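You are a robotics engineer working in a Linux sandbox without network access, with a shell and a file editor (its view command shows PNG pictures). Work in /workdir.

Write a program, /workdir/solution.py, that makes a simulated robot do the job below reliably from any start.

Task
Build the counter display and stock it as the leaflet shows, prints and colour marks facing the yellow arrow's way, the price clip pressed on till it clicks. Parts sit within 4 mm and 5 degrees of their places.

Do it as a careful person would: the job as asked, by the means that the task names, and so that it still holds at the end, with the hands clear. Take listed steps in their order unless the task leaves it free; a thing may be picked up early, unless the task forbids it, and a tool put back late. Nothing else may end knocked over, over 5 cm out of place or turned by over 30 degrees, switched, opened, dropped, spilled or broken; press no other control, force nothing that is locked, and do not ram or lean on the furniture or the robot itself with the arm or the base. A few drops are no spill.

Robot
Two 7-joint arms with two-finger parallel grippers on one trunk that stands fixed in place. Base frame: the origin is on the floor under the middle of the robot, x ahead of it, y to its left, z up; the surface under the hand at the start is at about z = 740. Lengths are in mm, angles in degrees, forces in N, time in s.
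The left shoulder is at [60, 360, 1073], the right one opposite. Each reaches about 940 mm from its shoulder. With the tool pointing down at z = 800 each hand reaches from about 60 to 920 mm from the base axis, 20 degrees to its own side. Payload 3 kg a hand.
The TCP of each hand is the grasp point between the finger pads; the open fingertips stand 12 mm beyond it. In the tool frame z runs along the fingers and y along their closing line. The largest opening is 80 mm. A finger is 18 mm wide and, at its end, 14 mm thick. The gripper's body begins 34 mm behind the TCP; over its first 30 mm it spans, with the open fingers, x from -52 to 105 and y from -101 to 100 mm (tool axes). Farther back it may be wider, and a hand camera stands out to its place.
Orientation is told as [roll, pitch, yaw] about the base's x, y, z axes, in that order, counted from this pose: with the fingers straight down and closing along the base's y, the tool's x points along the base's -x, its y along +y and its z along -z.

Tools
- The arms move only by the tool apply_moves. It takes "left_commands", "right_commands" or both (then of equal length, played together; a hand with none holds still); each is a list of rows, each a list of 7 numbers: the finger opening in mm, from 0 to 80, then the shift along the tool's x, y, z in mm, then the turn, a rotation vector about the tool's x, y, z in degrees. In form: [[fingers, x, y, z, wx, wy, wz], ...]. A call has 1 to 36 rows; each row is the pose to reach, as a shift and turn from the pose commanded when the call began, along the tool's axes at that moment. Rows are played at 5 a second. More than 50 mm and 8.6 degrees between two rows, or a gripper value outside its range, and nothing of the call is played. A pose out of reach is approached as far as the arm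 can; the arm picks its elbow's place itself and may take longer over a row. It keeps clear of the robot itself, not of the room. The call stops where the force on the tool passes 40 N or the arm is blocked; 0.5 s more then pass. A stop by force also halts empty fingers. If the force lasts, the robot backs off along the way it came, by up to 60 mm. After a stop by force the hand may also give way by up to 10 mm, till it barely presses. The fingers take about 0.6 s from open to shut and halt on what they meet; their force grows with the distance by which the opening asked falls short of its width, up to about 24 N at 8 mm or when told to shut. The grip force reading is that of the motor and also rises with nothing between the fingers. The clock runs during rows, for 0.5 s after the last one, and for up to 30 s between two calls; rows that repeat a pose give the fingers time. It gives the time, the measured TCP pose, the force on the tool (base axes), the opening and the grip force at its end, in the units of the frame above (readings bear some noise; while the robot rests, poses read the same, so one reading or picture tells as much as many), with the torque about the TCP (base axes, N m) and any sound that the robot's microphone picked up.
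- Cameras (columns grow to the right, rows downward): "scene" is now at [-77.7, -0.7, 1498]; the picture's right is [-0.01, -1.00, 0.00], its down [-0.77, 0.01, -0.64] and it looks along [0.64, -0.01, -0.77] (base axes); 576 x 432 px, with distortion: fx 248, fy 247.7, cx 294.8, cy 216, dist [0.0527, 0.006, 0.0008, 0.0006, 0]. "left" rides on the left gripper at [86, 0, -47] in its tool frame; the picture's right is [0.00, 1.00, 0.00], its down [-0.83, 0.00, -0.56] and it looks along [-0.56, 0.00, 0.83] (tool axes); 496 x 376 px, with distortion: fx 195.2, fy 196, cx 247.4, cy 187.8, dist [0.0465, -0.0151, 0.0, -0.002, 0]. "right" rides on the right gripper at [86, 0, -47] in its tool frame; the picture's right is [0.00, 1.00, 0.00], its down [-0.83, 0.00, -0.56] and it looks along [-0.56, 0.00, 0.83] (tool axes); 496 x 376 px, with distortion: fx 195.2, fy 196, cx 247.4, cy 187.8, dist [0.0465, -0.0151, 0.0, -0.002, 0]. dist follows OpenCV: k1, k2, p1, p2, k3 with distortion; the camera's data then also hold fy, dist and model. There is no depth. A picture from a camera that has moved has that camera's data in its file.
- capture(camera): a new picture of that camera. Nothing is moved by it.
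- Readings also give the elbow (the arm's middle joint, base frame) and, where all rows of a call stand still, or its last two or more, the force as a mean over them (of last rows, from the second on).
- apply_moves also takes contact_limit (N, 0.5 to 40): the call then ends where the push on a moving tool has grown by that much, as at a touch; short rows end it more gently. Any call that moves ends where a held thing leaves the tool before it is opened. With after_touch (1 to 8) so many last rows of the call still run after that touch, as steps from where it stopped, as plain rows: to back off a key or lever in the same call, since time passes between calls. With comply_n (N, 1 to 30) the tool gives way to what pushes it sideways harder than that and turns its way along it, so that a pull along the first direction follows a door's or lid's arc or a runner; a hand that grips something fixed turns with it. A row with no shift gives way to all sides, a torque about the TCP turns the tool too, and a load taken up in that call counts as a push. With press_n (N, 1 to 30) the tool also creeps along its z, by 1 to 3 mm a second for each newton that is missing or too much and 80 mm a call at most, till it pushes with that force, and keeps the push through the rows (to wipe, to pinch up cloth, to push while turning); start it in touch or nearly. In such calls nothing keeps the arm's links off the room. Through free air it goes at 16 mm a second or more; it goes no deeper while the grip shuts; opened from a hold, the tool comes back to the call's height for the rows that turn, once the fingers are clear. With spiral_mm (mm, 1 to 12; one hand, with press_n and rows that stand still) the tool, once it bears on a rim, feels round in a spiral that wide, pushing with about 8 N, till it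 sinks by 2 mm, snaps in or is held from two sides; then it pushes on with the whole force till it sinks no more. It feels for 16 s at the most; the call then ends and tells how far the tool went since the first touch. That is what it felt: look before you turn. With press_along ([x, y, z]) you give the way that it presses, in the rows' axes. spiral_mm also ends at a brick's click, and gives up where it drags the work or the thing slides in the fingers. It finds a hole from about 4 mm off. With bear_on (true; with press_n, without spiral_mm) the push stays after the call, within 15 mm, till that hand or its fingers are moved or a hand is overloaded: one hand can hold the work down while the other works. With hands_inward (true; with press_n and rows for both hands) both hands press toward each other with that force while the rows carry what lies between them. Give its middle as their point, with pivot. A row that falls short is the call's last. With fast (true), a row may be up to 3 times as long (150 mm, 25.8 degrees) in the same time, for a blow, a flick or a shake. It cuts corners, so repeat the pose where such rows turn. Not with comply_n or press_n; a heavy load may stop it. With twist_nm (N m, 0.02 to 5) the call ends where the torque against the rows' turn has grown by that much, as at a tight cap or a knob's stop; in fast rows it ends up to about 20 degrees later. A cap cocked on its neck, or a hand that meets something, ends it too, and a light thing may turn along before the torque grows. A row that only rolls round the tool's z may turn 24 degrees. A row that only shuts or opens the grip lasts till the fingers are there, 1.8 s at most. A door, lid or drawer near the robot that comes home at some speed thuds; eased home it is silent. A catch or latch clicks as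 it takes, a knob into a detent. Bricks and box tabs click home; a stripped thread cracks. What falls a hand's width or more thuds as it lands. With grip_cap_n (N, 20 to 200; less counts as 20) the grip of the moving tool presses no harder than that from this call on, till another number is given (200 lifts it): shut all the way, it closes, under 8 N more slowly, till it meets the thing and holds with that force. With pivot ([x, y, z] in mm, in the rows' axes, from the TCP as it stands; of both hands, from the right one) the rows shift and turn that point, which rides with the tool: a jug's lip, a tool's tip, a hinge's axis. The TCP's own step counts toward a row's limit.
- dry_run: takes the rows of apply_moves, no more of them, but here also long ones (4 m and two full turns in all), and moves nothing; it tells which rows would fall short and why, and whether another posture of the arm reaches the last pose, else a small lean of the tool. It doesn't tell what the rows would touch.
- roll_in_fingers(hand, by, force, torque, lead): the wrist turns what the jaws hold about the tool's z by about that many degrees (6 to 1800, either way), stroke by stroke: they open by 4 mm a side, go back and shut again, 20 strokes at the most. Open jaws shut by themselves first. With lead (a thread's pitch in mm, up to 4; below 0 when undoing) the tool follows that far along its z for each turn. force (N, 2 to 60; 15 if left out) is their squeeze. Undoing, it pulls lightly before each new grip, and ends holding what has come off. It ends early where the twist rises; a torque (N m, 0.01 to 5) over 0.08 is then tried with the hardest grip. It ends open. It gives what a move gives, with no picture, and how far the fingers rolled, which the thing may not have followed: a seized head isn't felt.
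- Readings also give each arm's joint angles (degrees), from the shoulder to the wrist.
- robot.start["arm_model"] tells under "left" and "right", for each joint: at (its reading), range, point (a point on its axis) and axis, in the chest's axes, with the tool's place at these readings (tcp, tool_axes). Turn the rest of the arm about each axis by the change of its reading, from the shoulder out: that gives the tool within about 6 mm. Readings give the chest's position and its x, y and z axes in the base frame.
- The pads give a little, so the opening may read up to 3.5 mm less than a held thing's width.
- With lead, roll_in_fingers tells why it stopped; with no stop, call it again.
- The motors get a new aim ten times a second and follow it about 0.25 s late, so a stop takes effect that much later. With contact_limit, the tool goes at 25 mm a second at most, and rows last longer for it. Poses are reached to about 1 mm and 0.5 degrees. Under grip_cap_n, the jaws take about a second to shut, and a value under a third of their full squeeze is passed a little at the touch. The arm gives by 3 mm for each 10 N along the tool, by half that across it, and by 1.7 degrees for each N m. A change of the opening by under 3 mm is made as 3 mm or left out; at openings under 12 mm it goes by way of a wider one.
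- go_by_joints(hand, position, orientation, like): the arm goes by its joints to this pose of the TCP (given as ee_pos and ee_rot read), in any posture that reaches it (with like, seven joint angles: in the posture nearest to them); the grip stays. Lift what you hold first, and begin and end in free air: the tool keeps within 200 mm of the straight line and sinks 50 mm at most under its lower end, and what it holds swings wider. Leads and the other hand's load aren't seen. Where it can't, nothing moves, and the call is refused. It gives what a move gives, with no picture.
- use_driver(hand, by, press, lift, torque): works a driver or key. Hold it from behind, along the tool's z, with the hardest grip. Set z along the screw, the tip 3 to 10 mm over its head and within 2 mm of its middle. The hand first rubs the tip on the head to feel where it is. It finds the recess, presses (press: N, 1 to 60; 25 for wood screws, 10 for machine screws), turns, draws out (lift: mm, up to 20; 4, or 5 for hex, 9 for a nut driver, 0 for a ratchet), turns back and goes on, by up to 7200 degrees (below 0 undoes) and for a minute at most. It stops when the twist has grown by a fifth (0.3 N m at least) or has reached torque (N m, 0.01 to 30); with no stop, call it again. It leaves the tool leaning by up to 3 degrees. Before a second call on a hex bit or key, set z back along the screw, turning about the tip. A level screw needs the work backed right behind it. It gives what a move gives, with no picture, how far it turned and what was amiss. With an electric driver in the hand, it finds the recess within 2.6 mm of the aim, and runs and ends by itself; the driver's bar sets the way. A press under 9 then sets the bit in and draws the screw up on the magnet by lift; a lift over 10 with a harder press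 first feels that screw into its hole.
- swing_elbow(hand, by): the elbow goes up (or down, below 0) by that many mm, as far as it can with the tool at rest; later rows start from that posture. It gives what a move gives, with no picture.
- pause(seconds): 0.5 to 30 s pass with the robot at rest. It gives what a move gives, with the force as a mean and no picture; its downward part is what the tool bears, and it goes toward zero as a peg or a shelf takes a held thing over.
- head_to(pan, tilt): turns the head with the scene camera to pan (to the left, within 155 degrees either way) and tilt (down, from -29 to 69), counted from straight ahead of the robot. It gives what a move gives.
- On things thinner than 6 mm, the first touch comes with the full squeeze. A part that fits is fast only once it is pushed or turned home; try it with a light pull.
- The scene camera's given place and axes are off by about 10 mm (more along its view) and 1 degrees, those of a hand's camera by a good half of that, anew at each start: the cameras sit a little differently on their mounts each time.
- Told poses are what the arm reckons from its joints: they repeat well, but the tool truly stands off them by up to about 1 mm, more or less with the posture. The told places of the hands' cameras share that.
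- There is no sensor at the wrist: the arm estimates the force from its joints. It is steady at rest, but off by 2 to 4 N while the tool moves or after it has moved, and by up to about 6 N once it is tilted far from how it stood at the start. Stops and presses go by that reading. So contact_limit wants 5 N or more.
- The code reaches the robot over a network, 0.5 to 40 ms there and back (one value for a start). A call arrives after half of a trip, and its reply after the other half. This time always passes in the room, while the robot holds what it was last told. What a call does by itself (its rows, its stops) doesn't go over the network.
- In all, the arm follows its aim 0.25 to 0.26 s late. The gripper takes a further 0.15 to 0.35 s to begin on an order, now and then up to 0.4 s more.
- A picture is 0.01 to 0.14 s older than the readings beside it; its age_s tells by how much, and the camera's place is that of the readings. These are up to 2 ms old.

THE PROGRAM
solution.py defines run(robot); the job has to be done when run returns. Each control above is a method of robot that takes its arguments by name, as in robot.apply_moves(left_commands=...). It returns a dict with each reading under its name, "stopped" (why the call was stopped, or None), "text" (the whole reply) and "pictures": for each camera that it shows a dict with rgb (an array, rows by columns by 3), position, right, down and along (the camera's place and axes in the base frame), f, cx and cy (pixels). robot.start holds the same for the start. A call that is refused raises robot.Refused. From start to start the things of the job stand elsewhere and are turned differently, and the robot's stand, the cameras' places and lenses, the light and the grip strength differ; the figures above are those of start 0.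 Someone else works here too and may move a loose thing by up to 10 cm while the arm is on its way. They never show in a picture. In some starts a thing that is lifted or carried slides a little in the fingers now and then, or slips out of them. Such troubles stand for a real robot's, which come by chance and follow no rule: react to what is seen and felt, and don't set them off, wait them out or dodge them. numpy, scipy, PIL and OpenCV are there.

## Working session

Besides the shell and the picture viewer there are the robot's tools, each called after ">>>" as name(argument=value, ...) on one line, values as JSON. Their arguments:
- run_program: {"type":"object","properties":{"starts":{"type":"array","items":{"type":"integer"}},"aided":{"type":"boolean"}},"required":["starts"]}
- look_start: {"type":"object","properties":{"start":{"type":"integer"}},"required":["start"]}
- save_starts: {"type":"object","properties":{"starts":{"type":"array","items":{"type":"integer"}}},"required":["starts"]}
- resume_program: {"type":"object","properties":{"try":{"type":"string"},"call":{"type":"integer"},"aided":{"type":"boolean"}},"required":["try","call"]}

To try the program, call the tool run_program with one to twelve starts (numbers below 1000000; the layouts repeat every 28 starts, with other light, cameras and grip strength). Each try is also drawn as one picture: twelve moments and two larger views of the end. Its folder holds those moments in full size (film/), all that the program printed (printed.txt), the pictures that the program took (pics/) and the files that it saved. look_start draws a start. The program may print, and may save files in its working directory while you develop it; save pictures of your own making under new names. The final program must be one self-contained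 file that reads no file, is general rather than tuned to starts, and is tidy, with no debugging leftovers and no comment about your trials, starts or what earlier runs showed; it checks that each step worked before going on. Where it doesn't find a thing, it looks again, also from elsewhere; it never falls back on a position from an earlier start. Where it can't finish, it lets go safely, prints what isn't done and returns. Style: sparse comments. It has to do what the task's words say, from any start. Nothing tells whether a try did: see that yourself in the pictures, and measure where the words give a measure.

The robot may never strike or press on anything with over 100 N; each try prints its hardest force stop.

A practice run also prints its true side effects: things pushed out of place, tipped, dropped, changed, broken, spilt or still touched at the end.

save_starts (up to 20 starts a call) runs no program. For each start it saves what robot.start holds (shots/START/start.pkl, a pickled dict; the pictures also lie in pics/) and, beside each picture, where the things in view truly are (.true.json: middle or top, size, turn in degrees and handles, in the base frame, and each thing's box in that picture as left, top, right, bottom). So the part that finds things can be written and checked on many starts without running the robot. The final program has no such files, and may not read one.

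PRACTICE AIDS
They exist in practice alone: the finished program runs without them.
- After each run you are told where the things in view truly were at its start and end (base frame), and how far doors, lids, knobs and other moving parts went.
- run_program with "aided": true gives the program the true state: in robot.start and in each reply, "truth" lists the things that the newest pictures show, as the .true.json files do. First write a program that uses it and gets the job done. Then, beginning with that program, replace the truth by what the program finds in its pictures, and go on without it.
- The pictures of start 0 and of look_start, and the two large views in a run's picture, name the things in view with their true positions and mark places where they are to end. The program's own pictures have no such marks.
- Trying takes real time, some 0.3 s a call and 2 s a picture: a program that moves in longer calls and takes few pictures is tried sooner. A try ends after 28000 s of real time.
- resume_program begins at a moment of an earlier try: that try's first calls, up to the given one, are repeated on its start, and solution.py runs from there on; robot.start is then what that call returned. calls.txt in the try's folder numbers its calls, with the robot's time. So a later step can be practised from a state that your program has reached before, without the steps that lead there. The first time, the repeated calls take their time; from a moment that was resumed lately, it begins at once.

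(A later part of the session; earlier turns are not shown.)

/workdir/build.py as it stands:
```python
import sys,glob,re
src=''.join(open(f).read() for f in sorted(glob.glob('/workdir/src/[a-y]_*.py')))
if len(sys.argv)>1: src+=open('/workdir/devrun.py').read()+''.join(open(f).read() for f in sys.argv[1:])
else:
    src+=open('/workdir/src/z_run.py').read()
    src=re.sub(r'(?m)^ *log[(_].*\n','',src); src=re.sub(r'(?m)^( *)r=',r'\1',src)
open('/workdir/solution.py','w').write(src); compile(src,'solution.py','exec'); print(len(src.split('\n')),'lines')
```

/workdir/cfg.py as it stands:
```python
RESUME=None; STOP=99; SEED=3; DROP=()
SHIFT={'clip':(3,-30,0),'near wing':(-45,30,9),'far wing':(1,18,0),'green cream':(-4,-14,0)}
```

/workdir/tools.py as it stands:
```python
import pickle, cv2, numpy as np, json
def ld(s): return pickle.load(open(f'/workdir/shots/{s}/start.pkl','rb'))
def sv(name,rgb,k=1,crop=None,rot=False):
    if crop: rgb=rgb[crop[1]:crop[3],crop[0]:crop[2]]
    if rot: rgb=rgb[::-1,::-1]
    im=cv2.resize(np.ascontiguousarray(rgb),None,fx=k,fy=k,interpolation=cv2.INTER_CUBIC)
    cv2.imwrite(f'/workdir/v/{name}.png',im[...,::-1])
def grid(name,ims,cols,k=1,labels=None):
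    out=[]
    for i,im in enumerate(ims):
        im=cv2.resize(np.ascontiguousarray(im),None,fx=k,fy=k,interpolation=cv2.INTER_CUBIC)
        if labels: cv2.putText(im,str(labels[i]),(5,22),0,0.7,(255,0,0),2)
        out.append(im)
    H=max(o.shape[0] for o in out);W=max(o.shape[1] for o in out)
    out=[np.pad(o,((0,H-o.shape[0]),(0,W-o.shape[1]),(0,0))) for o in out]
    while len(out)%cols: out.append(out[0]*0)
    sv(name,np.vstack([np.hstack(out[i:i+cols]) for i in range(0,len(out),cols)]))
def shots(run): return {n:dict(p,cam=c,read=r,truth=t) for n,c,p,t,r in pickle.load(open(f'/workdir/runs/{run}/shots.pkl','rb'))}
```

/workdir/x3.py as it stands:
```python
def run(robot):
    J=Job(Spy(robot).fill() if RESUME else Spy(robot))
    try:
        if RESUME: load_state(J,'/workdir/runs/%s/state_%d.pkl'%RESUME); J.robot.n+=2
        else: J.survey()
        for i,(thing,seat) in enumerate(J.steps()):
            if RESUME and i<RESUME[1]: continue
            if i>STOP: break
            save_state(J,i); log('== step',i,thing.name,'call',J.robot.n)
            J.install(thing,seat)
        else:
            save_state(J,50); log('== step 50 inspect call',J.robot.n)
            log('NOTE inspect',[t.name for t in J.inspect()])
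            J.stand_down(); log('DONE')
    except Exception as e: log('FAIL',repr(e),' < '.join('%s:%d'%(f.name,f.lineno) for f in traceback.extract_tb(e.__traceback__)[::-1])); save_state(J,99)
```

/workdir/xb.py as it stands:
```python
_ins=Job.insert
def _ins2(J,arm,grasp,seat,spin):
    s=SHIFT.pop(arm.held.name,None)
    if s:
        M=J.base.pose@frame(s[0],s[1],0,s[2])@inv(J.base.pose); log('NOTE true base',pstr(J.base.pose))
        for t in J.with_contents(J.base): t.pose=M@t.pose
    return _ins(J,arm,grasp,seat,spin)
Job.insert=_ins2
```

```bash
cd /workdir && echo "RESUME=None; STOP=99; SEED=3; DROP=()" > cfg.py && python build.py cfg.py devstate.py x3.py
```

```text
2674 lines
```

>>> run_program(starts=[103,104,105,106,107,108,109,110,111,112,113,114])

```text
start 103: the program ran to its end; ended at 1009 s after 646 calls; force stops 0; side effects: none; picture: runs/040_start103/film.png
truly, at the start (base frame, mm): display base middle [465.0, 137.0, 758.0], turned -87.0 degrees; stepped wing middle [514.0, 534.0, 849.0], turned -102.0 degrees; stepped wing middle [507.0, 500.0, 849.0], turned -102.0 degrees; back brace middle [493.0, 431.0, 777.0], turned -12.0 degrees; header card middle [500.0, 466.0, 799.0], turned -12.0 degrees; round topper middle [403.0, 393.0, 785.0], turned -12.0 degrees; lip balm tier middle [562.0, -160.0, 762.0], turned -90.0 degrees; lip balm carton middle [368.0, -160.0, 785.0], turned -90.0 degrees; lip balm carton middle [368.0, -48.0, 785.0], turned -90.0 degrees; lip balm carton middle [359.0, -335.0, 776.0], turned 92.0 degrees; serum tier middle [628.0, -160.0, 762.0], turned -90.0 degrees; serum bottle middle [368.0, -216.0, 788.0], turned -90.0 degrees; serum bottle middle [426.0, -193.0, 788.0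], turned -90.0 degrees; serum bottle middle [368.0, -104.0, 788.0], turned -90.0 degrees; cream tier middle [496.0, -160.0, 762.0], turned -90.0 degrees; cream carton middle [453.0, -379.0, 758.0], turned -116.0 degrees
truly, at the end (base frame, mm): display base middle [468.0, 137.0, 758.0], turned -86.0 degrees; stepped wing middle [488.0, 27.0, 844.0], turned -86.0 degrees; stepped wing middle [474.0, 249.0, 844.0], turned -86.0 degrees; back brace middle [564.0, 143.0, 812.0], turned -86.0 degrees; header card middle [543.0, 142.0, 942.0], turned -86.0 degrees; round topper middle [548.0, 67.0, 990.0], turned -86.0 degrees; lip balm tier middle [412.0, 134.0, 793.0], turned -86.0 degrees; lip balm carton middle [408.0, 200.0, 822.0], turned -86.0 degrees; lip balm carton middle [412.0, 135.0, 822.0], turned -86.0 degrees; lip balm carton middle [417.0, 69.0, 822.0], turned -86.0 degrees; serum tier middle [461.0, 137.0, 829.0], turned -86.0 degrees; serum bottle middle [456.0, 202.0, 861.0], turned -136.0 degrees; serum bottle middle [461.0, 137.0, 861.0], turned 113.0 degrees; serum bottle middle [465.0, 70.0, 861.0], turned -159.0 degrees; cream tier middle [510.0, 140.0, 865.0], turned -87.0 degrees; cream carton middle [505.0, 205.0, 900.0], turned -86.0 degrees
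Looking again, as the serum tier is not where it was.

start 104: the program ran to its end; ended at 1353 s after 792 calls; force stops 0; side effects: none; picture: runs/040_start104/film.png
truly, at the start (base frame, mm): display base middle [423.0, 30.0, 758.0], turned -92.0 degrees; stepped wing middle [419.0, 392.0, 849.0], turned -93.0 degrees; stepped wing middle [416.0, 355.0, 849.0], turned -93.0 degrees; back brace middle [412.0, 286.0, 777.0], turned -3.0 degrees; header card middle [414.0, 321.0, 799.0], turned -3.0 degrees; round topper middle [329.0, 236.0, 785.0], turned -3.0 degrees; lip balm tier middle [462.0, -260.0, 762.0], turned -90.0 degrees; lip balm carton middle [268.0, -260.0, 785.0], turned -90.0 degrees; lip balm carton middle [268.0, -148.0, 785.0], turned -90.0 degrees; lip balm carton middle [235.0, -471.0, 751.0], turned -2.0 degrees; serum tier middle [528.0, -260.0, 762.0], turned -90.0 degrees; serum bottle middle [268.0, -316.0, 788.0], turned -90.0 degrees; serum bottle middle [326.0, -293.0, 788.0], turned -90.0 degrees; serum bottle middle [268.0, -204.0, 788.0], turned -90.0 degrees; cream tier middle [396.0, -260.0, 762.0], turned -90.0 degrees; cream carton middle [328.0, -428.0, 782.0], turned 27.0 degrees
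truly, at the end (base frame, mm): display base middle [425.0, 29.0, 758.0], turned -93.0 degrees; stepped wing middle [432.0, -83.0, 844.0], turned -93.0 degrees; stepped wing middle [441.0, 140.0, 844.0], turned -93.0 degrees; back brace middle [519.0, 25.0, 812.0], turned -92.0 degrees; header card middle [499.0, 25.0, 942.0], turned -92.0 degrees; round topper middle [496.0, -49.0, 990.0], turned -92.0 degrees; lip balm tier middle [368.0, 32.0, 793.0], turned -92.0 degrees; lip balm carton middle [371.0, 98.0, 822.0], turned -93.0 degrees; lip balm carton middle [369.0, 32.0, 822.0], turned -93.0 degrees; lip balm carton middle [366.0, -33.0, 822.0], turned -92.0 degrees; serum tier middle [415.0, 30.0, 829.0], turned -92.0 degrees; serum bottle middle [417.0, 96.0, 861.0], turned 79.0 degrees; serum bottle middle [415.0, 30.0, 861.0], turned 96.0 degrees; serum bottle middle [412.0, -37.0, 861.0], turned 21.0 degrees; cream tier middle [466.0, 27.0, 865.0], turned -92.0 degrees; cream carton middle [469.0, 94.0, 900.0], turned -92.0 degrees
Looking again, as the clip could not be reached by the fingers.
Looking again, as the pink lip balm is not where it was.
Looking again, as the yellow lip balm has left the fingers.

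start 105: the program ran to its end; ended at 1072 s after 642 calls; force stops 0; side effects: none; picture: runs/040_start105/film.png
truly, at the start (base frame, mm): display base middle [423.0, 92.0, 758.0], turned -91.0 degrees; stepped wing middle [451.0, 448.0, 849.0], turned -94.0 degrees; stepped wing middle [448.0, 413.0, 849.0], turned -94.0 degrees; back brace middle [443.0, 343.0, 777.0], turned -4.0 degrees; header card middle [445.0, 378.0, 799.0], turned -4.0 degrees; round topper middle [360.0, 293.0, 785.0], turned -4.0 degrees; lip balm tier middle [515.0, -193.0, 762.0], turned -89.0 degrees; lip balm carton middle [321.0, -195.0, 785.0], turned -89.0 degrees; lip balm carton middle [320.0, -83.0, 785.0], turned -89.0 degrees; lip balm carton middle [395.0, -377.0, 776.0], turned 7.0 degrees; serum tier middle [581.0, -192.0, 762.0], turned -89.0 degrees; serum bottle middle [322.0, -251.0, 788.0], turned -89.0 degrees; serum bottle middle [379.0, -227.0, 788.0], turned -89.0 degrees; serum bottle middle [320.0, -139.0, 788.0], turned -89.0 degrees; cream tier middle [449.0, -194.0, 762.0], turned -89.0 degrees; cream carton middle [475.0, -380.0, 782.0], turned -9.0 degrees
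truly, at the end (base frame, mm): display base middle [424.0, 91.0, 758.0], turned -90.0 degrees; stepped wing middle [436.0, -20.0, 844.0], turned -90.0 degrees; stepped wing middle [437.0, 202.0, 844.0], turned -91.0 degrees; back brace middle [520.0, 90.0, 812.0], turned -90.0 degrees; header card middle [500.0, 90.0, 942.0], turned -90.0 degrees; round topper middle [500.0, 14.0, 990.0], turned -90.0 degrees; lip balm tier middle [368.0, 92.0, 793.0], turned -90.0 degrees; lip balm carton middle [368.0, 157.0, 822.0], turned -90.0 degrees; lip balm carton middle [368.0, 91.0, 822.0], turned -90.0 degrees; lip balm carton middle [369.0, 26.0, 822.0], turned -90.0 degrees; serum tier middle [417.0, 92.0, 829.0], turned -91.0 degrees; serum bottle middle [417.0, 157.0, 861.0], turned 105.0 degrees; serum bottle middle [416.0, 92.0, 861.0], turned 96.0 degrees; serum bottle middle [416.0, 25.0, 861.0], turned -176.0 degrees; cream tier middle [466.0, 91.0, 865.0], turned -90.0 degrees; cream carton middle [466.0, 157.0, 900.0], turned -91.0 degrees

start 106: the program ran to its end; ended at 964 s after 620 calls; force stops 0; side effects: none; picture: runs/040_start106/film.png
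truly, at the start (base frame, mm): display base middle [544.0, 182.0, 758.0], turned -3.0 degrees; stepped wing middle [602.0, 525.0, 849.0], turned -92.0 degrees; stepped wing middle [600.0, 490.0, 849.0], turned -92.0 degrees; back brace middle [597.0, 420.0, 777.0], turned -2.0 degrees; header card middle [598.0, 455.0, 799.0], turned -2.0 degrees; round topper middle [515.0, 368.0, 785.0], turned -2.0 degrees; lip balm tier middle [662.0, -160.0, 762.0], turned -90.0 degrees; lip balm carton middle [468.0, -160.0, 785.0], turned -90.0 degrees; lip balm carton middle [468.0, -48.0, 785.0], turned -90.0 degrees; lip balm carton middle [497.0, -326.0, 776.0], turned -113.0 degrees; serum tier middle [728.0, -160.0, 762.0], turned -90.0 degrees; serum bottle middle [468.0, -216.0, 788.0], turned -90.0 degrees; serum bottle middle [526.0, -193.0, 788.0], turned -90.0 degrees; serum bottle middle [468.0, -104.0, 788.0], turned -90.0 degrees; cream tier middle [596.0, -160.0, 762.0], turned -90.0 degrees; cream carton middle [526.0, -259.0, 791.0], turned -90.0 degrees
truly, at the end (base frame, mm): display base middle [545.0, 182.0, 758.0], turned -3.0 degrees; stepped wing middle [656.0, 187.0, 844.0], turned -3.0 degrees; stepped wing middle [434.0, 200.0, 844.0], turned -3.0 degrees; back brace middle [550.0, 276.0, 812.0], turned -3.0 degrees; header card middle [549.0, 256.0, 942.0], turned -4.0 degrees; round topper middle [625.0, 252.0, 990.0], turned -4.0 degrees; lip balm tier middle [541.0, 124.0, 793.0], turned -3.0 degrees; lip balm carton middle [476.0, 128.0, 822.0], turned -4.0 degrees; lip balm carton middle [541.0, 124.0, 822.0], turned -3.0 degrees; lip balm carton middle [607.0, 120.0, 822.0], turned -3.0 degrees; serum tier middle [544.0, 172.0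, 829.0], turned -3.0 degrees; serum bottle middle [478.0, 176.0, 861.0], turned -169.0 degrees; serum bottle middle [545.0, 173.0, 861.0], turned -158.0 degrees; serum bottle middle [610.0, 168.0, 861.0], turned -89.0 degrees; cream tier middle [548.0, 222.0, 865.0], turned -3.0 degrees; cream carton middle [483.0, 225.0, 900.0], turned -3.0 degrees

start 107: the program ran to its end; ended at 1027 s after 623 calls; force stops 0; side effects: none; picture: runs/040_start107/film.png
truly, at the start (base frame, mm): display base middle [435.0, 102.0, 758.0], turned -169.0 degrees; stepped wing middle [368.0, 463.0, 849.0], turned -87.0 degrees; stepped wing middle [370.0, 430.0, 849.0], turned -87.0 degrees; back brace middle [373.0, 359.0, 777.0], turned 3.0 degrees; header card middle [371.0, 394.0, 799.0], turned 3.0 degrees; round topper middle [296.0, 300.0, 785.0], turned 3.0 degrees; lip balm tier middle [462.0, -205.0, 762.0], turned -92.0 degrees; lip balm carton middle [268.0, -198.0, 785.0], turned -92.0 degrees; lip balm carton middle [272.0, -86.0, 785.0], turned -92.0 degrees; lip balm carton middle [416.0, -389.0, 776.0], turned -132.0 degrees; serum tier middle [528.0, -207.0, 762.0], turned -92.0 degrees; serum bottle middle [267.0, -254.0, 788.0], turned -92.0 degrees; serum bottle middle [323.0, -294.0, 788.0], turned 16.0 degrees; serum bottle middle [270.0, -142.0, 788.0], turned -92.0 degrees; cream tier middle [396.0, -203.0, 762.0], turned -92.0 degrees; cream carton middle [280.0, -386.0, 782.0], turned -64.0 degrees
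truly, at the end (base frame, mm): display base middle [434.0, 100.0, 758.0], turned -169.0 degrees; stepped wing middle [327.0, 65.0, 844.0], turned -169.0 degrees; stepped wing middle [545.0, 110.0, 844.0], turned -169.0 degrees; back brace middle [453.0, 7.0, 812.0], turned -169.0 degrees; header card middle [448.0, 26.0, 942.0], turned -169.0 degrees; round topper middle [375.0, 11.0, 990.0], turned -169.0 degrees; lip balm tier middle [424.0, 155.0, 793.0], turned -168.0 degrees; lip balm carton middle [489.0, 168.0, 822.0], turned -169.0 degrees; lip balm carton middle [423.0, 155.0, 822.0], turned -168.0 degrees; lip balm carton middle [359.0, 143.0, 822.0], turned -168.0 degrees; serum tier middle [432.0, 108.0, 829.0], turned -168.0 degrees; serum bottle middle [497.0, 122.0, 861.0], turned -54.0 degrees; serum bottle middle [433.0, 108.0, 861.0], turned 99.0 degrees; serum bottle middle [367.0, 94.0, 861.0], turned -38.0 degrees; cream tier middle [443.0, 59.0, 865.0], turned -168.0 degrees; cream carton middle [507.0, 72.0, 900.0], turned -169.0 degrees

start 108: the program ran to its end; ended at 1187 s after 700 calls; force stops 0; side effects: none; picture: runs/040_start108/film.png
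truly, at the start (base frame, mm): display base middle [405.0, -34.0, 758.0], turned -176.0 degrees; stepped wing middle [421.0, 326.0, 849.0], turned -90.0 degrees; stepped wing middle [421.0, 292.0, 849.0], turned -90.0 degrees; back brace middle [420.0, 222.0, 777.0], turned 0.0 degrees; header card middle [420.0, 257.0, 799.0], turned 0.0 degrees; round topper middle [341.0, 167.0, 785.0], turned 0.0 degrees; lip balm tier middle [512.0, -360.0, 762.0], turned -90.0 degrees; lip balm carton middle [318.0, -360.0, 785.0], turned -90.0 degrees; lip balm carton middle [318.0, -248.0, 785.0], turned -90.0 degrees; lip balm carton middle [298.0, -538.0, 776.0], turned -33.0 degrees; serum tier middle [578.0, -360.0, 762.0], turned -90.0 degrees; serum bottle middle [318.0, -416.0, 788.0], turned -90.0 degrees; serum bottle middle [376.0, -393.0, 788.0], turned -90.0 degrees; serum bottle middle [318.0, -304.0, 788.0], turned -90.0 degrees; cream tier middle [446.0, -360.0, 762.0], turned -90.0 degrees; cream carton middle [376.0, -459.0, 791.0], turned -90.0 degrees
truly, at the end (base frame, mm): display base middle [402.0, -36.0, 758.0], turned -175.0 degrees; stepped wing middle [292.0, -58.0, 844.0], turned -175.0 degrees; stepped wing middle [514.0, -39.0, 844.0], turned -175.0 degrees; back brace middle [410.0, -130.0, 812.0], turned -175.0 degrees; header card middle [409.0, -110.0, 942.0], turned -175.0 degrees; round topper middle [335.0, -117.0, 990.0], turned -175.0 degrees; lip balm tier middle [397.0, 20.0, 793.0], turned -175.0 degrees; lip balm carton middle [462.0, 27.0, 822.0], turned -175.0 degrees; lip balm carton middle [397.0, 19.0, 822.0], turned -175.0 degrees; lip balm carton middle [331.0, 15.0, 822.0], turned -175.0 degrees; serum tier middle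 [401.0, -29.0, 829.0], turned -175.0 degrees; serum bottle middle [466.0, -23.0, 861.0], turned 31.0 degrees; serum bottle middle [402.0, -28.0, 861.0], turned 10.0 degrees; serum bottle middle [335.0, -34.0, 861.0], turned -9.0 degrees; cream tier middle [405.0, -77.0, 865.0], turned -175.0 degrees; cream carton middle [471.0, -71.0, 900.0], turned -175.0 degrees
Trying again, as there is no free way for the left hand.

start 109: the program ran to its end; ended at 971 s after 613 calls; force stops 0; side effects: none; picture: runs/040_start109/film.png
truly, at the start (base frame, mm): display base middle [481.0, 16.0, 758.0], turned -91.0 degrees; stepped wing middle [449.0, 384.0, 849.0], turned -101.0 degrees; stepped wing middle [443.0, 351.0, 849.0], turned -101.0 degrees; back brace middle [429.0, 282.0, 777.0], turned -11.0 degrees; header card middle [436.0, 317.0, 799.0], turned -11.0 degrees; round topper middle [340.0, 243.0, 785.0], turned -11.0 degrees; lip balm tier middle [499.0, -295.0, 762.0], turned -90.0 degrees; lip balm carton middle [305.0, -294.0, 785.0], turned -90.0 degrees; lip balm carton middle [305.0, -182.0, 785.0], turned -90.0 degrees; lip balm carton middle [302.0, -486.0, 776.0], turned 111.0 degrees; serum tier middle [565.0, -295.0, 762.0], turned -90.0 degrees; serum bottle middle [305.0, -350.0, 788.0], turned -90.0 degrees; serum bottle middle [363.0, -327.0, 788.0], turned -90.0 degrees; serum bottle middle [305.0, -238.0, 788.0], turned -90.0 degrees; cream tier middle [433.0, -294.0, 762.0], turned -90.0 degrees; cream carton middle [393.0, -476.0, 782.0], turned -71.0 degrees
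truly, at the end (base frame, mm): display base middle [484.0, 14.0, 758.0], turned -91.0 degrees; stepped wing middle [493.0, -97.0, 844.0], turned -91.0 degrees; stepped wing middle [499.0, 125.0, 844.0], turned -91.0 degrees; back brace middle [578.0, 12.0, 812.0], turned -92.0 degrees; header card middle [558.0, 12.0, 942.0], turned -92.0 degrees; round topper middle [556.0, -64.0, 990.0], turned -91.0 degrees; lip balm tier middle [427.0, 15.0, 793.0], turned -92.0 degrees; lip balm carton middle [429.0, 81.0, 822.0], turned -92.0 degrees; lip balm carton middle [428.0, 16.0, 822.0], turned -92.0 degrees; lip balm carton middle [425.0, -51.0, 822.0], turned -92.0 degrees; serum tier middle [476.0, 14.0, 829.0], turned -91.0 degrees; serum bottle middle [478.0, 81.0, 861.0], turned 96.0 degrees; serum bottle middle [476.0, 14.0, 861.0], turned 115.0 degrees; serum bottle middle [476.0, -52.0, 861.0], turned -179.0 degrees; cream tier middle [525.0, 14.0, 865.0], turned -91.0 degrees; cream carton middle [527.0, 80.0, 900.0], turned -92.0 degrees

start 110: the program ran to its end; ended at 1074 s after 656 calls; force stops 0; side effects: none; picture: runs/040_start110/film.png
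truly, at the start (base frame, mm): display base middle [683.0, 111.0, 758.0], turned -93.0 degrees; stepped wing middle [613.0, 472.0, 849.0], turned -94.0 degrees; stepped wing middle [611.0, 437.0, 849.0], turned -94.0 degrees; back brace middle [606.0, 367.0, 777.0], turned -4.0 degrees; header card middle [608.0, 402.0, 799.0], turned -4.0 degrees; round topper middle [522.0, 317.0, 785.0], turned -4.0 degrees; lip balm tier middle [696.0, -203.0, 762.0], turned -91.0 degrees; lip balm carton middle [503.0, -199.0, 785.0], turned -91.0 degrees; lip balm carton middle [495.0, -380.0, 776.0], turned 158.0 degrees; lip balm carton middle [565.0, -403.0, 751.0], turned 1.0 degrees; serum tier middle [762.0, -204.0, 762.0], turned -91.0 degrees; serum bottle middle [502.0, -255.0, 788.0], turned -91.0 degrees; serum bottle middle [560.0, -233.0, 788.0], turned -91.0 degrees; serum bottle middle [504.0, -143.0, 788.0], turned -91.0 degrees; cream tier middle [630.0, -202.0, 762.0], turned -91.0 degrees; cream carton middle [632.0, -379.0, 782.0], turned -74.0 degrees
truly, at the end (base frame, mm): display base middle [685.0, 113.0, 758.0], turned -93.0 degrees; stepped wing middle [690.0, 1.0, 844.0], turned -93.0 degrees; stepped wing middle [704.0, 223.0, 844.0], turned -94.0 degrees; back brace middle [780.0, 107.0, 812.0], turned -94.0 degrees; header card middle [760.0, 109.0, 942.0], turned -93.0 degrees; round topper middle [756.0, 34.0, 990.0], turned -93.0 degrees; lip balm tier middle [629.0, 117.0, 793.0], turned -93.0 degrees; lip balm carton middle [633.0, 182.0, 822.0], turned -94.0 degrees; lip balm carton middle [629.0, 117.0, 822.0], turned -94.0 degrees; lip balm carton middle [625.0, 50.0, 822.0], turned -93.0 degrees; serum tier middle [677.0, 114.0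, 829.0], turned -93.0 degrees; serum bottle middle [680.0, 180.0, 861.0], turned 116.0 degrees; serum bottle middle [677.0, 113.0, 861.0], turned 120.0 degrees; serum bottle middle [673.0, 49.0, 861.0], turned -1.0 degrees; cream tier middle [727.0, 111.0, 865.0], turned -94.0 degrees; cream carton middle [731.0, 177.0, 900.0], turned -94.0 degrees

start 111: the program ran to its end; ended at 1083 s after 661 calls; force stops 0; side effects: none; picture: runs/040_start111/film.png
truly, at the start (base frame, mm): display base middle [499.0, 39.0, 758.0], turned -5.0 degrees; stepped wing middle [464.0, 390.0, 849.0], turned -90.0 degrees; stepped wing middle [463.0, 356.0, 849.0], turned -90.0 degrees; back brace middle [462.0, 286.0, 777.0], turned 0.0 degrees; header card middle [463.0, 321.0, 799.0], turned 0.0 degrees; round topper middle [382.0, 231.0, 785.0], turned 0.0 degrees; lip balm tier middle [562.0, -260.0, 762.0], turned -90.0 degrees; lip balm carton middle [368.0, -260.0, 785.0], turned -90.0 degrees; lip balm carton middle [368.0, -148.0, 785.0], turned -90.0 degrees; lip balm carton middle [377.0, -470.0, 751.0], turned 10.0 degrees; serum tier middle [628.0, -260.0, 762.0], turned -90.0 degrees; serum bottle middle [368.0, -316.0, 788.0], turned -90.0 degrees; serum bottle middle [426.0, -293.0, 788.0], turned -90.0 degrees; serum bottle middle [424.0, -448.0, 754.0], turned 171.0 degrees; cream tier middle [496.0, -260.0, 762.0], turned -90.0 degrees; cream carton middle [426.0, -359.0, 791.0], turned -90.0 degrees
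truly, at the end (base frame, mm): display base middle [503.0, 40.0, 758.0], turned -5.0 degrees; stepped wing middle [615.0, 43.0, 844.0], turned -5.0 degrees; stepped wing middle [393.0, 61.0, 844.0], turned -5.0 degrees; back brace middle [511.0, 134.0, 812.0], turned -5.0 degrees; header card middle [510.0, 115.0, 942.0], turned -5.0 degrees; round topper middle [585.0, 109.0, 990.0], turned -5.0 degrees; lip balm tier middle [499.0, -17.0, 793.0], turned -5.0 degrees; lip balm carton middle [434.0, -12.0, 822.0], turned -5.0 degrees; lip balm carton middle [500.0, -17.0, 822.0], turned -5.0 degrees; lip balm carton middle [565.0, -22.0, 822.0], turned -5.0 degrees; serum tier middle [503.0, 32.0, 829.0], turned -5.0 degrees; serum bottle middle [438.0, 37.0, 861.0], turned -147.0 degrees; serum bottle middle [504.0, 32.0, 861.0], turned -163.0 degrees; serum bottle middle [570.0, 26.0, 861.0], turned 20.0 degrees; cream tier middle [507.0, 81.0, 865.0], turned -5.0 degrees; cream carton middle [442.0, 87.0, 900.0], turned -6.0 degrees

start 112: the program ran to its end; ended at 1097 s after 659 calls; force stops 0; side effects: none; picture: runs/040_start112/film.png
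truly, at the start (base frame, mm): display base middle [482.0, 32.0, 758.0], turned -92.0 degrees; stepped wing middle [484.0, 394.0, 849.0], turned -97.0 degrees; stepped wing middle [479.0, 360.0, 849.0], turned -97.0 degrees; back brace middle [470.0, 290.0, 777.0], turned -7.0 degrees; header card middle [475.0, 325.0, 799.0], turned -7.0 degrees; round topper middle [384.0, 246.0, 785.0], turned -7.0 degrees; lip balm tier middle [562.0, -260.0, 762.0], turned -90.0 degrees; lip balm carton middle [368.0, -260.0, 785.0], turned -90.0 degrees; lip balm carton middle [368.0, -148.0, 785.0], turned -90.0 degrees; lip balm carton middle [395.0, -436.0, 776.0], turned 140.0 degrees; serum tier middle [628.0, -260.0, 762.0], turned -90.0 degrees; serum bottle middle [368.0, -316.0, 788.0], turned -90.0 degrees; serum bottle middle [426.0, -293.0, 788.0], turned -90.0 degrees; serum bottle middle [584.0, -431.0, 779.0], turned -147.0 degrees; cream tier middle [496.0, -260.0, 762.0], turned -90.0 degrees; cream carton middle [426.0, -359.0, 791.0], turned -90.0 degrees
truly, at the end (base frame, mm): display base middle [483.0, 31.0, 758.0], turned -92.0 degrees; stepped wing middle [492.0, -81.0, 844.0], turned -92.0 degrees; stepped wing middle [500.0, 142.0, 844.0], turned -92.0 degrees; back brace middle [579.0, 28.0, 812.0], turned -92.0 degrees; header card middle [559.0, 28.0, 942.0], turned -92.0 degrees; round topper middle [556.0, -46.0, 990.0], turned -91.0 degrees; lip balm tier middle [427.0, 32.0, 793.0], turned -92.0 degrees; lip balm carton middle [429.0, 97.0, 822.0], turned -92.0 degrees; lip balm carton middle [427.0, 32.0, 822.0], turned -92.0 degrees; lip balm carton middle [424.0, -34.0, 822.0], turned -92.0 degrees; serum tier middle [476.0, 30.0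, 829.0], turned -92.0 degrees; serum bottle middle [479.0, 96.0, 861.0], turned 114.0 degrees; serum bottle middle [476.0, 30.0, 861.0], turned 98.0 degrees; serum bottle middle [473.0, -35.0, 861.0], turned 77.0 degrees; cream tier middle [526.0, 29.0, 865.0], turned -92.0 degrees; cream carton middle [528.0, 96.0, 900.0], turned -92.0 degrees

start 113: the program ran to its end; ended at 1072 s after 678 calls; force stops 0; side effects: none; picture: runs/040_start113/film.png
truly, at the start (base frame, mm): display base middle [450.0, -10.0, 758.0], turned -90.0 degrees; stepped wing middle [461.0, 356.0, 849.0], turned -95.0 degrees; stepped wing middle [458.0, 322.0, 849.0], turned -95.0 degrees; back brace middle [452.0, 252.0, 777.0], turned -5.0 degrees; header card middle [455.0, 287.0, 799.0], turned -5.0 degrees; round topper middle [367.0, 204.0, 785.0], turned -5.0 degrees; lip balm tier middle [504.0, -294.0, 762.0], turned -87.0 degrees; lip balm carton middle [310.0, -305.0, 785.0], turned -87.0 degrees; lip balm carton middle [304.0, -193.0, 785.0], turned -87.0 degrees; lip balm carton middle [316.0, -417.0, 785.0], turned -87.0 degrees; serum tier middle [570.0, -291.0, 762.0], turned -87.0 degrees; serum bottle middle [313.0, -361.0, 788.0], turned -87.0 degrees; serum bottle middle [370.0, -335.0, 788.0], turned -87.0 degrees; serum bottle middle [311.0, -486.0, 779.0], turned -48.0 degrees; cream tier middle [438.0, -298.0, 762.0], turned -87.0 degrees; cream carton middle [371.0, -488.0, 782.0], turned -152.0 degrees
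truly, at the end (base frame, mm): display base middle [455.0, -9.0, 758.0], turned -90.0 degrees; stepped wing middle [468.0, -120.0, 844.0], turned -90.0 degrees; stepped wing middle [468.0, 103.0, 844.0], turned -90.0 degrees; back brace middle [551.0, -9.0, 812.0], turned -90.0 degrees; header card middle [531.0, -9.0, 942.0], turned -90.0 degrees; round topper middle [530.0, -84.0, 990.0], turned -90.0 degrees; lip balm tier middle [400.0, -8.0, 793.0], turned -90.0 degrees; lip balm carton middle [400.0, 58.0, 822.0], turned -90.0 degrees; lip balm carton middle [400.0, -8.0, 822.0], turned -90.0 degrees; lip balm carton middle [400.0, -73.0, 822.0], turned -90.0 degrees; serum tier middle [449.0, -8.0, 829.0], turned -90.0 degrees; serum bottle middle [449.0, 58.0, 861.0], turned 112.0 degrees; serum bottle middle [449.0, -8.0, 861.0], turned 100.0 degrees; serum bottle middle [449.0, -74.0, 861.0], turned -169.0 degrees; cream tier middle [497.0, -8.0, 865.0], turned -90.0 degrees; cream carton middle [497.0, 58.0, 900.0], turned -90.0 degrees

start 114: the program ran to its end; ended at 976 s after 609 calls; force stops 0; side effects: none; picture: runs/040_start114/film.png
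truly, at the start (base frame, mm): display base middle [452.0, 150.0, 758.0], turned -91.0 degrees; stepped wing middle [465.0, 507.0, 849.0], turned -101.0 degrees; stepped wing middle [459.0, 474.0, 849.0], turned -101.0 degrees; back brace middle [445.0, 405.0, 777.0], turned -11.0 degrees; header card middle [452.0, 439.0, 799.0], turned -11.0 degrees; round topper middle [356.0, 366.0, 785.0], turned -11.0 degrees; lip balm tier middle [503.0, -145.0, 762.0], turned -89.0 degrees; lip balm carton middle [309.0, -149.0, 785.0], turned -89.0 degrees; lip balm carton middle [307.0, -37.0, 785.0], turned -89.0 degrees; lip balm carton middle [311.0, -261.0, 785.0], turned -89.0 degrees; serum tier middle [569.0, -144.0, 762.0], turned -89.0 degrees; serum bottle middle [310.0, -205.0, 788.0], turned -89.0 degrees; serum bottle middle [368.0, -181.0, 788.0], turned -89.0 degrees; serum bottle middle [308.0, -93.0, 788.0], turned -89.0 degrees; cream tier middle [437.0, -146.0, 762.0], turned -89.0 degrees; cream carton middle [379.0, -337.0, 782.0], turned 161.0 degrees
truly, at the end (base frame, mm): display base middle [453.0, 149.0, 758.0], turned -91.0 degrees; stepped wing middle [463.0, 37.0, 844.0], turned -91.0 degrees; stepped wing middle [468.0, 260.0, 844.0], turned -91.0 degrees; back brace middle [549.0, 146.0, 812.0], turned -91.0 degrees; header card middle [529.0, 147.0, 942.0], turned -91.0 degrees; round topper middle [528.0, 71.0, 990.0], turned -91.0 degrees; lip balm tier middle [396.0, 151.0, 793.0], turned -91.0 degrees; lip balm carton middle [397.0, 216.0, 822.0], turned -91.0 degrees; lip balm carton middle [395.0, 151.0, 822.0], turned -91.0 degrees; lip balm carton middle [394.0, 85.0, 822.0], turned -91.0 degrees; serum tier middle [446.0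, 150.0, 829.0], turned -91.0 degrees; serum bottle middle [447.0, 215.0, 861.0], turned -173.0 degrees; serum bottle middle [447.0, 150.0, 861.0], turned 93.0 degrees; serum bottle middle [445.0, 84.0, 861.0], turned 173.0 degrees; cream tier middle [495.0, 148.0, 865.0], turned -91.0 degrees; cream carton middle [496.0, 214.0, 900.0], turned -91.0 degrees
```

```bash
cd /workdir && python an.py 040 | cut -c1-330; grep -h "  cross" runs/040*/log.txt | awk '{print $2}' | sort -n | head -8 | tr '\n' ' '
```

```text
##### 040_start103
  1 near wing @92 | slid -5 0 13 0 -0 0 0.57
  2 far wing @124 | slid -2 1 8 0 -0 0 0.58
  5 serum tier @216 | rechk -0 -2 0 0 0 0 0.22; MOVED the serum tier is not where it was
  6 cream tier @262 | set down cream tier left 0.4
  9 yellow cream @373 | slid -0 0 15 1 0 -0 0.69
  13 pink lip balm @489 | slid 3 0 16 -0 4 0 0.59
  50 inspect @633 | DONE t1009; NOTE inspect []
##### 040_start104
  0 clip @52 | MOVED the clip could not be reached by the fingers
  5 serum tier @250 | set down serum tier left -0.2
  6 cream tier @296 | set down cream tier left -0.3
  9 yellow cream @398 | slid 1 0 15 -0 -1 0 0.70
  13 pink lip balm @510 | MOVED the pink lip balm is not where it was; set down pink lip balm left 0.4
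  15 yellow lip balm @611 | #648 heard: thud; MOVED the yellow lip balm has left the fingers
  50 inspect @779 | DONE t1353; NOTE inspect []
##### 040_start105
  6 cream tier @277 | slid -0 -0 -0 0 0 0 0.09; set down cream tier left 4.4
  50 inspect @629 | DONE t1072; NOTE inspect []
##### 040_start106
  6 cream tier @226 | set down cream tier left 0.5
  50 inspect @606 | DONE t964; sits 1 3 0 2 0 0; NOTE inspect []
##### 040_start107
  5 serum tier @212 | left 21.7; slid -0 -0 -0 0 7 0 0.67
  50 inspect @610 | DONE t1028; NOTE inspect []
##### 040_start108
  0 clip @50 | left 2.6
  4 lip balm tier @189 | left 20.5; slid -0 -0 -0 0 8 -0 0.76
  6 cream tier @255 | set down cream tier left 0.4
  9 yellow cream @357 | slid 1 0 13 -0 -0 0 0.51
  13 pink lip balm @480 | slid 3 0 10 0 0 0 0.73; set down pink lip balm left 0.9
  14 green lip balm @533 | TROUBLE there is no free way for the left hand
  50 inspect @687 | DONE t1187; NOTE inspect []
##### 040_start109
  6 cream tier @239 | set down cream tier left -0.3
  50 inspect @600 | DONE t971; NOTE inspect []
##### 040_start110
  6 cream tier @260 | set down cream tier left 0.4
  50 inspect @643 | DONE t1074; NOTE inspect []
##### 040_start111
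  0 clip @50 | left 2.9
  6 cream tier @241 | set down cream tier left 0.4
  50 inspect @646 | DONE t1083; NOTE inspect []
##### 040_start112
  6 cream tier @289 | set down cream tier left -0.2
  50 inspect @646 | DONE t1097; NOTE inspect []
##### 040_start113
  5 serum tier @244 | slid 0 1 5 -1 0 0 0.82
  6 cream tier @274 | set down cream tier left 0.2
  9 yellow cream @378 | slid 0 -0 10 -0 0 0 0.60
  15 yellow lip balm @554 | set down yellow lip balm left -0.7
  50 inspect @665 | DONE t1072; NOTE inspect []
##### 040_start114
  6 cream tier @248 | set down cream tier left -0.0
  50 inspect @595 | DONE t976; NOTE inspect []
0.08 0.11 0.12 0.13 0.18 0.20 0.22 0.23 
```

View /workdir/runs/040_start108/film.png

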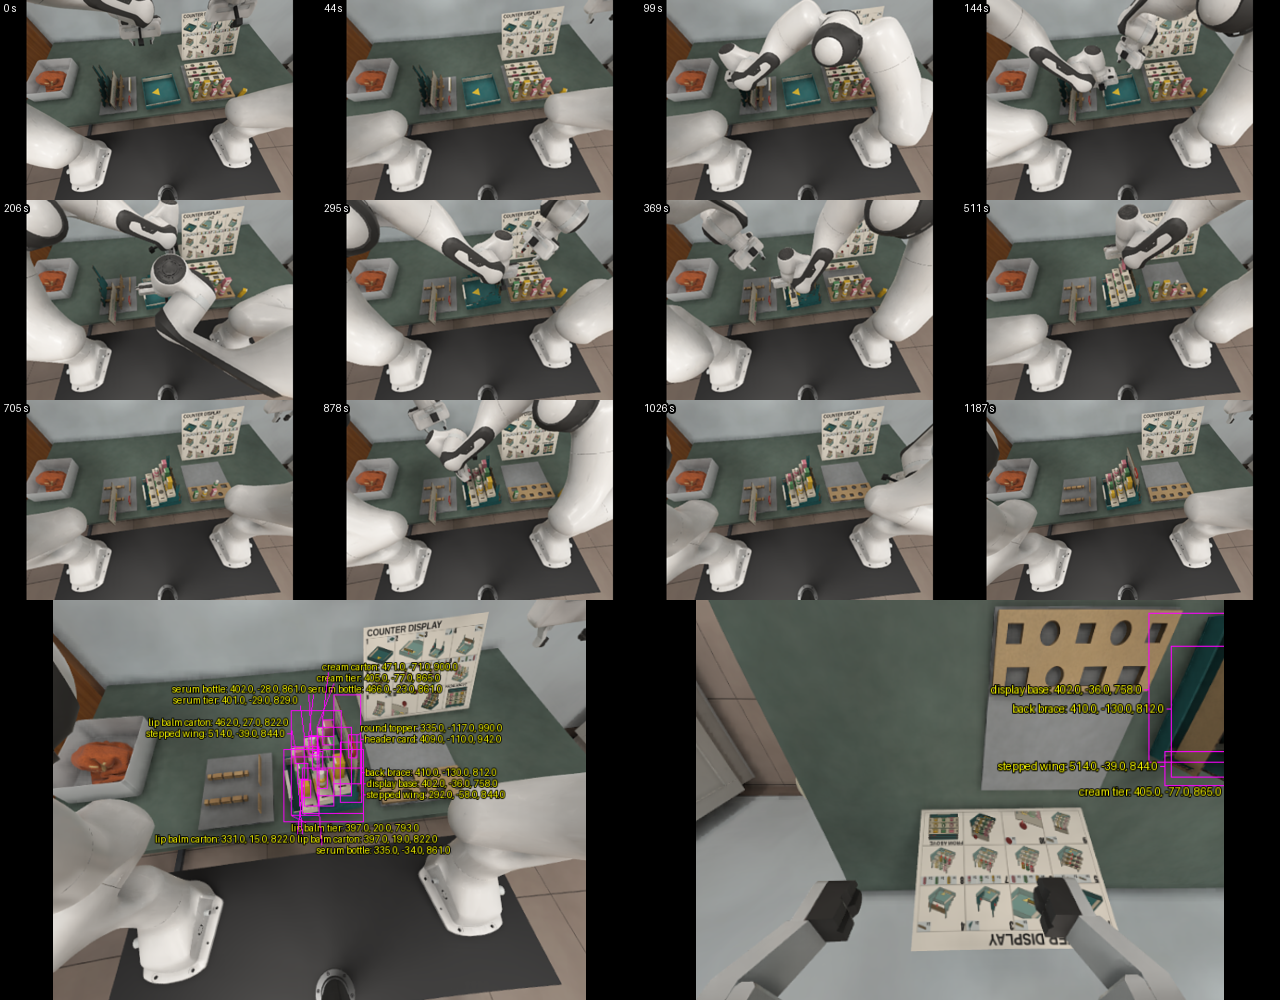

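```bash
cd /workdir && python - <<'E'
from dev import *
ims=[]
for run in ('040_start104','040_start112'):
    fs=sorted(glob.glob(f'runs/{run}/p[0-9]*.pkl'))[-2:]
    for f in fs:
        p=pickle.load(open(f,'rb')); ims.append(cv2.resize(p['rgb'][::-1,::-1][70:310,110:390],None,fx=2.8,fy=2.8,interpolation=cv2.INTER_CUBIC))
grid('a',ims,2,1)
E
grep -v "^#.*\(dry\|capture\)\|search\|turns" runs/040_start105/log.txt | sed -n '/== step 6/,/== step 7 /p' | head -24 | cut -c1-170; grep -v "search\|turns\|capture" runs/040_start108/log.txt | sed -n '/== step 14/,/== step 15 /p' | head -24 | cut -c1-200
```

```text
== step 6 cream tier call 277
#279 apply l t493 n22 [438.1, 554.0, 1136.5] [-6.7, -1.1, 0.0] w 79.9 F [0.0, -2.2, -1.4]  
#280 apply l t494 n2 [430.3, 569.8, 1139.9] [-0.2, 0.2, 0.1] w 79.9 F [-1.1, -0.2, 0.0]  
  plan cream tier right 22.1 (-33.0 0.0 24.0 | -90.0 -8.0 0.0) of 111
#282 apply r t495 n2 [416.7, 91.9, 890.6] [89.8, -0.1, -0.9] w 37.3 F [-0.8, 1.6, 0.4]  
#284 apply r t500 n23 [448.0, -161.2, 823.6] [-179.6, -8.1, 0.0] w 37.3 F [-0.1, -0.4, 0.6]  
  recheck cream tier 0.73 [ 0.1  0.5  0.   0.   0.  -0.2]
  cross 0.20
#286 apply r t502 n1 [449.0, -160.8, 800.1] [-179.6, -8.1, 0.0] w 37.3 F [-1.6, 1.5, -0.1]  
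#287 apply r t505 n15 [449.0, -161.8, 773.2] [-179.6, -8.0, 0.0] w 37.3 F [-2.4, 1.4, 1.1] {'contact_limit': 8} 
#288 apply r t506 n2 [448.9, -161.8, 773.1] [-179.6, -8.0, 0.0] w 27.7 F [-2.4, 1.5, 1.1]  
#289 apply r t508 n4 [448.5, -161.9, 787.3] [-179.6, -8.0, 0.0] w 27.7 F [-1.4, 0.3, -0.4] {'contact_limit': 20} 
#291 apply r t509 n4 [537.6, -160.2, 798.0] [-179.6, -8.0, 0.0] w 28.1 F [-0.8, -0.1, -0.7]  
  held still 0.35 0.27 0.09 slid 0.39 0.32 0.16 [-1.4  0.2  4.4  2.  -0.3 -2.2]
  sight cream tier [-0.2 -0.3 -0.   0.   0.2  0.2] cream t 0.09/487
#293 apply r t516 n1 [537.7, -161.0, 785.5] [-179.3, -8.1, 0.3] w 27.7 F [-2.2, -0.1, 0.5]  
#294 apply r t518 n13 [538.5, -160.8, 777.6] [-179.2, -8.1, 0.1] w 27.7 F [-0.4, 0.7, -0.7] {'contact_limit': 6} stopped in row 6 (right hand): the force on the tool chan
#295 pause r t519 n0 [537.5, -161.0, 777.4] [-179.2, -8.1, 0.1] w 27.4 F [-1.4, 1.0, 0.3] {'seconds': 0.5} 
  set down cream tier left 4.4
#296 apply r t520 n2 [537.5, -160.5, 777.4] [-179.2, -8.1, 0.1] w 37.6 F [-1.7, 1.1, 0.8]  
#297 apply r t522 n2 [537.8, -161.0, 799.0] [-179.2, -8.0, 0.1] w 37.6 F [-1.8, -0.3, -0.8] {'contact_limit': 12} 
#298 apply r t523 n3 [537.5, -160.9, 827.3] [-179.2, -8.0, 0.1] w 37.6 F [-2.5, 1.2, -0.2]  
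  plan cream tier right 1.2 (0.0 0.0 23.5 | 180.0 0.0 0.0) of 54
#300 apply r t525 n2 [537.5, -160.9, 827.1] [-179.2, -8.1, 0.1] w 51.5 F [-2.6, 1.2, -0.3]  
== step 14 green lip balm call 533
#534 dry every row is in reach
#535 apply r t899 n32 [415.7, -485.7, 1084.6] [-48.6, 13.7, -0.1] w 36.0 F [-1.5, 0.8, 0.3]  
#536 apply r t904 n22 [430.5, -570.6, 1140.6] [0.0, 0.0, -0.1] w 36.0 F [1.8, -0.8, -1.4]  
#537 dry every row is in reach
#538 apply l t909 n21 [441.0, 551.0, 1135.3] [-6.8, -1.3, -0.1] w 80.0 F [1.7, 1.1, -0.1]  
#539 apply l t910 n2 [429.5, 569.8, 1139.5] [0.1, 0.0, 0.0] w 80.0 F [1.8, 0.7, -0.7]  
#540 dry every row is in reach
  plan green lip balm left 6.7 (0.0 0.0 67.5 | 90.0 -9.0 0.0) of 3
#541 apply l t912 n2 [429.7, 569.6, 1139.5] [0.0, 0.0, 0.0] w 35.7 F [1.2, 1.1, -0.7]  
#542 dry every row is in reach
#543 apply l t920 n36 [440.9, -317.3, 901.3] [-29.3, -4.8, -0.1] w 35.7 F [2.6, 2.9, 0.8]  
#544 apply l t923 n14 [316.9, -248.6, 945.7] [-0.3, -8.8, 0.0] w 35.7 F [1.2, 1.2, 0.1]  
#545 dry left hand would fall short: row 1 (row 1: the arm would meet the other arm; short by 59.0 mm and 0.0 degrees; another posture of the arm reaches the l
#546 dry left hand would fall short: row 3 (row 3: the arm would meet the other arm; short by 53.0 mm and 0.0 degrees; another posture of the arm reaches the l
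#547 dry left hand would fall short: row 3 (row 3: the arm would meet the other arm; short by 45.0 mm and 0.0 degrees; another posture of the arm reaches the l
#548 dry left hand would fall short: row 4 (row 4: the arm would meet the other arm; short by 54.0 mm and 0.0 degrees; another posture of the arm reaches the l
#549 swing l t924 n0 [316.9, -248.5, 945.6] [-0.3, -8.8, 0.0] w 35.7 F [1.2, 1.1, 0.3] {'hand': 'left', 'by': 200} 
#550 dry left hand would fall short: row 1 (row 1: the arm would meet the other arm; short by 59.0 mm and 0.0 degrees; another posture of the arm reaches the l
#551 dry left hand would fall short: row 3 (row 3: the arm would meet the other arm; short by 53.0 mm and 0.0 degrees; another posture of the arm reaches the l
#552 dry left hand would fall short: row 3 (row 3: the arm would meet the other arm; short by 45.0 mm and 0.0 degrees; another posture of the arm reaches the l
#553 dry left hand would fall short: row 4 (row 4: the arm would meet the other arm; short by 54.0 mm and 0.0 degrees; another posture of the arm reaches the l
  TROUBLE there is no free way for the left hand
#554 apply r t926 n2 [430.6, -569.6, 1140.6] [0.1, 0.0, -0.1] w 79.8 F [0.0, -0.9, -1.1]  
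```

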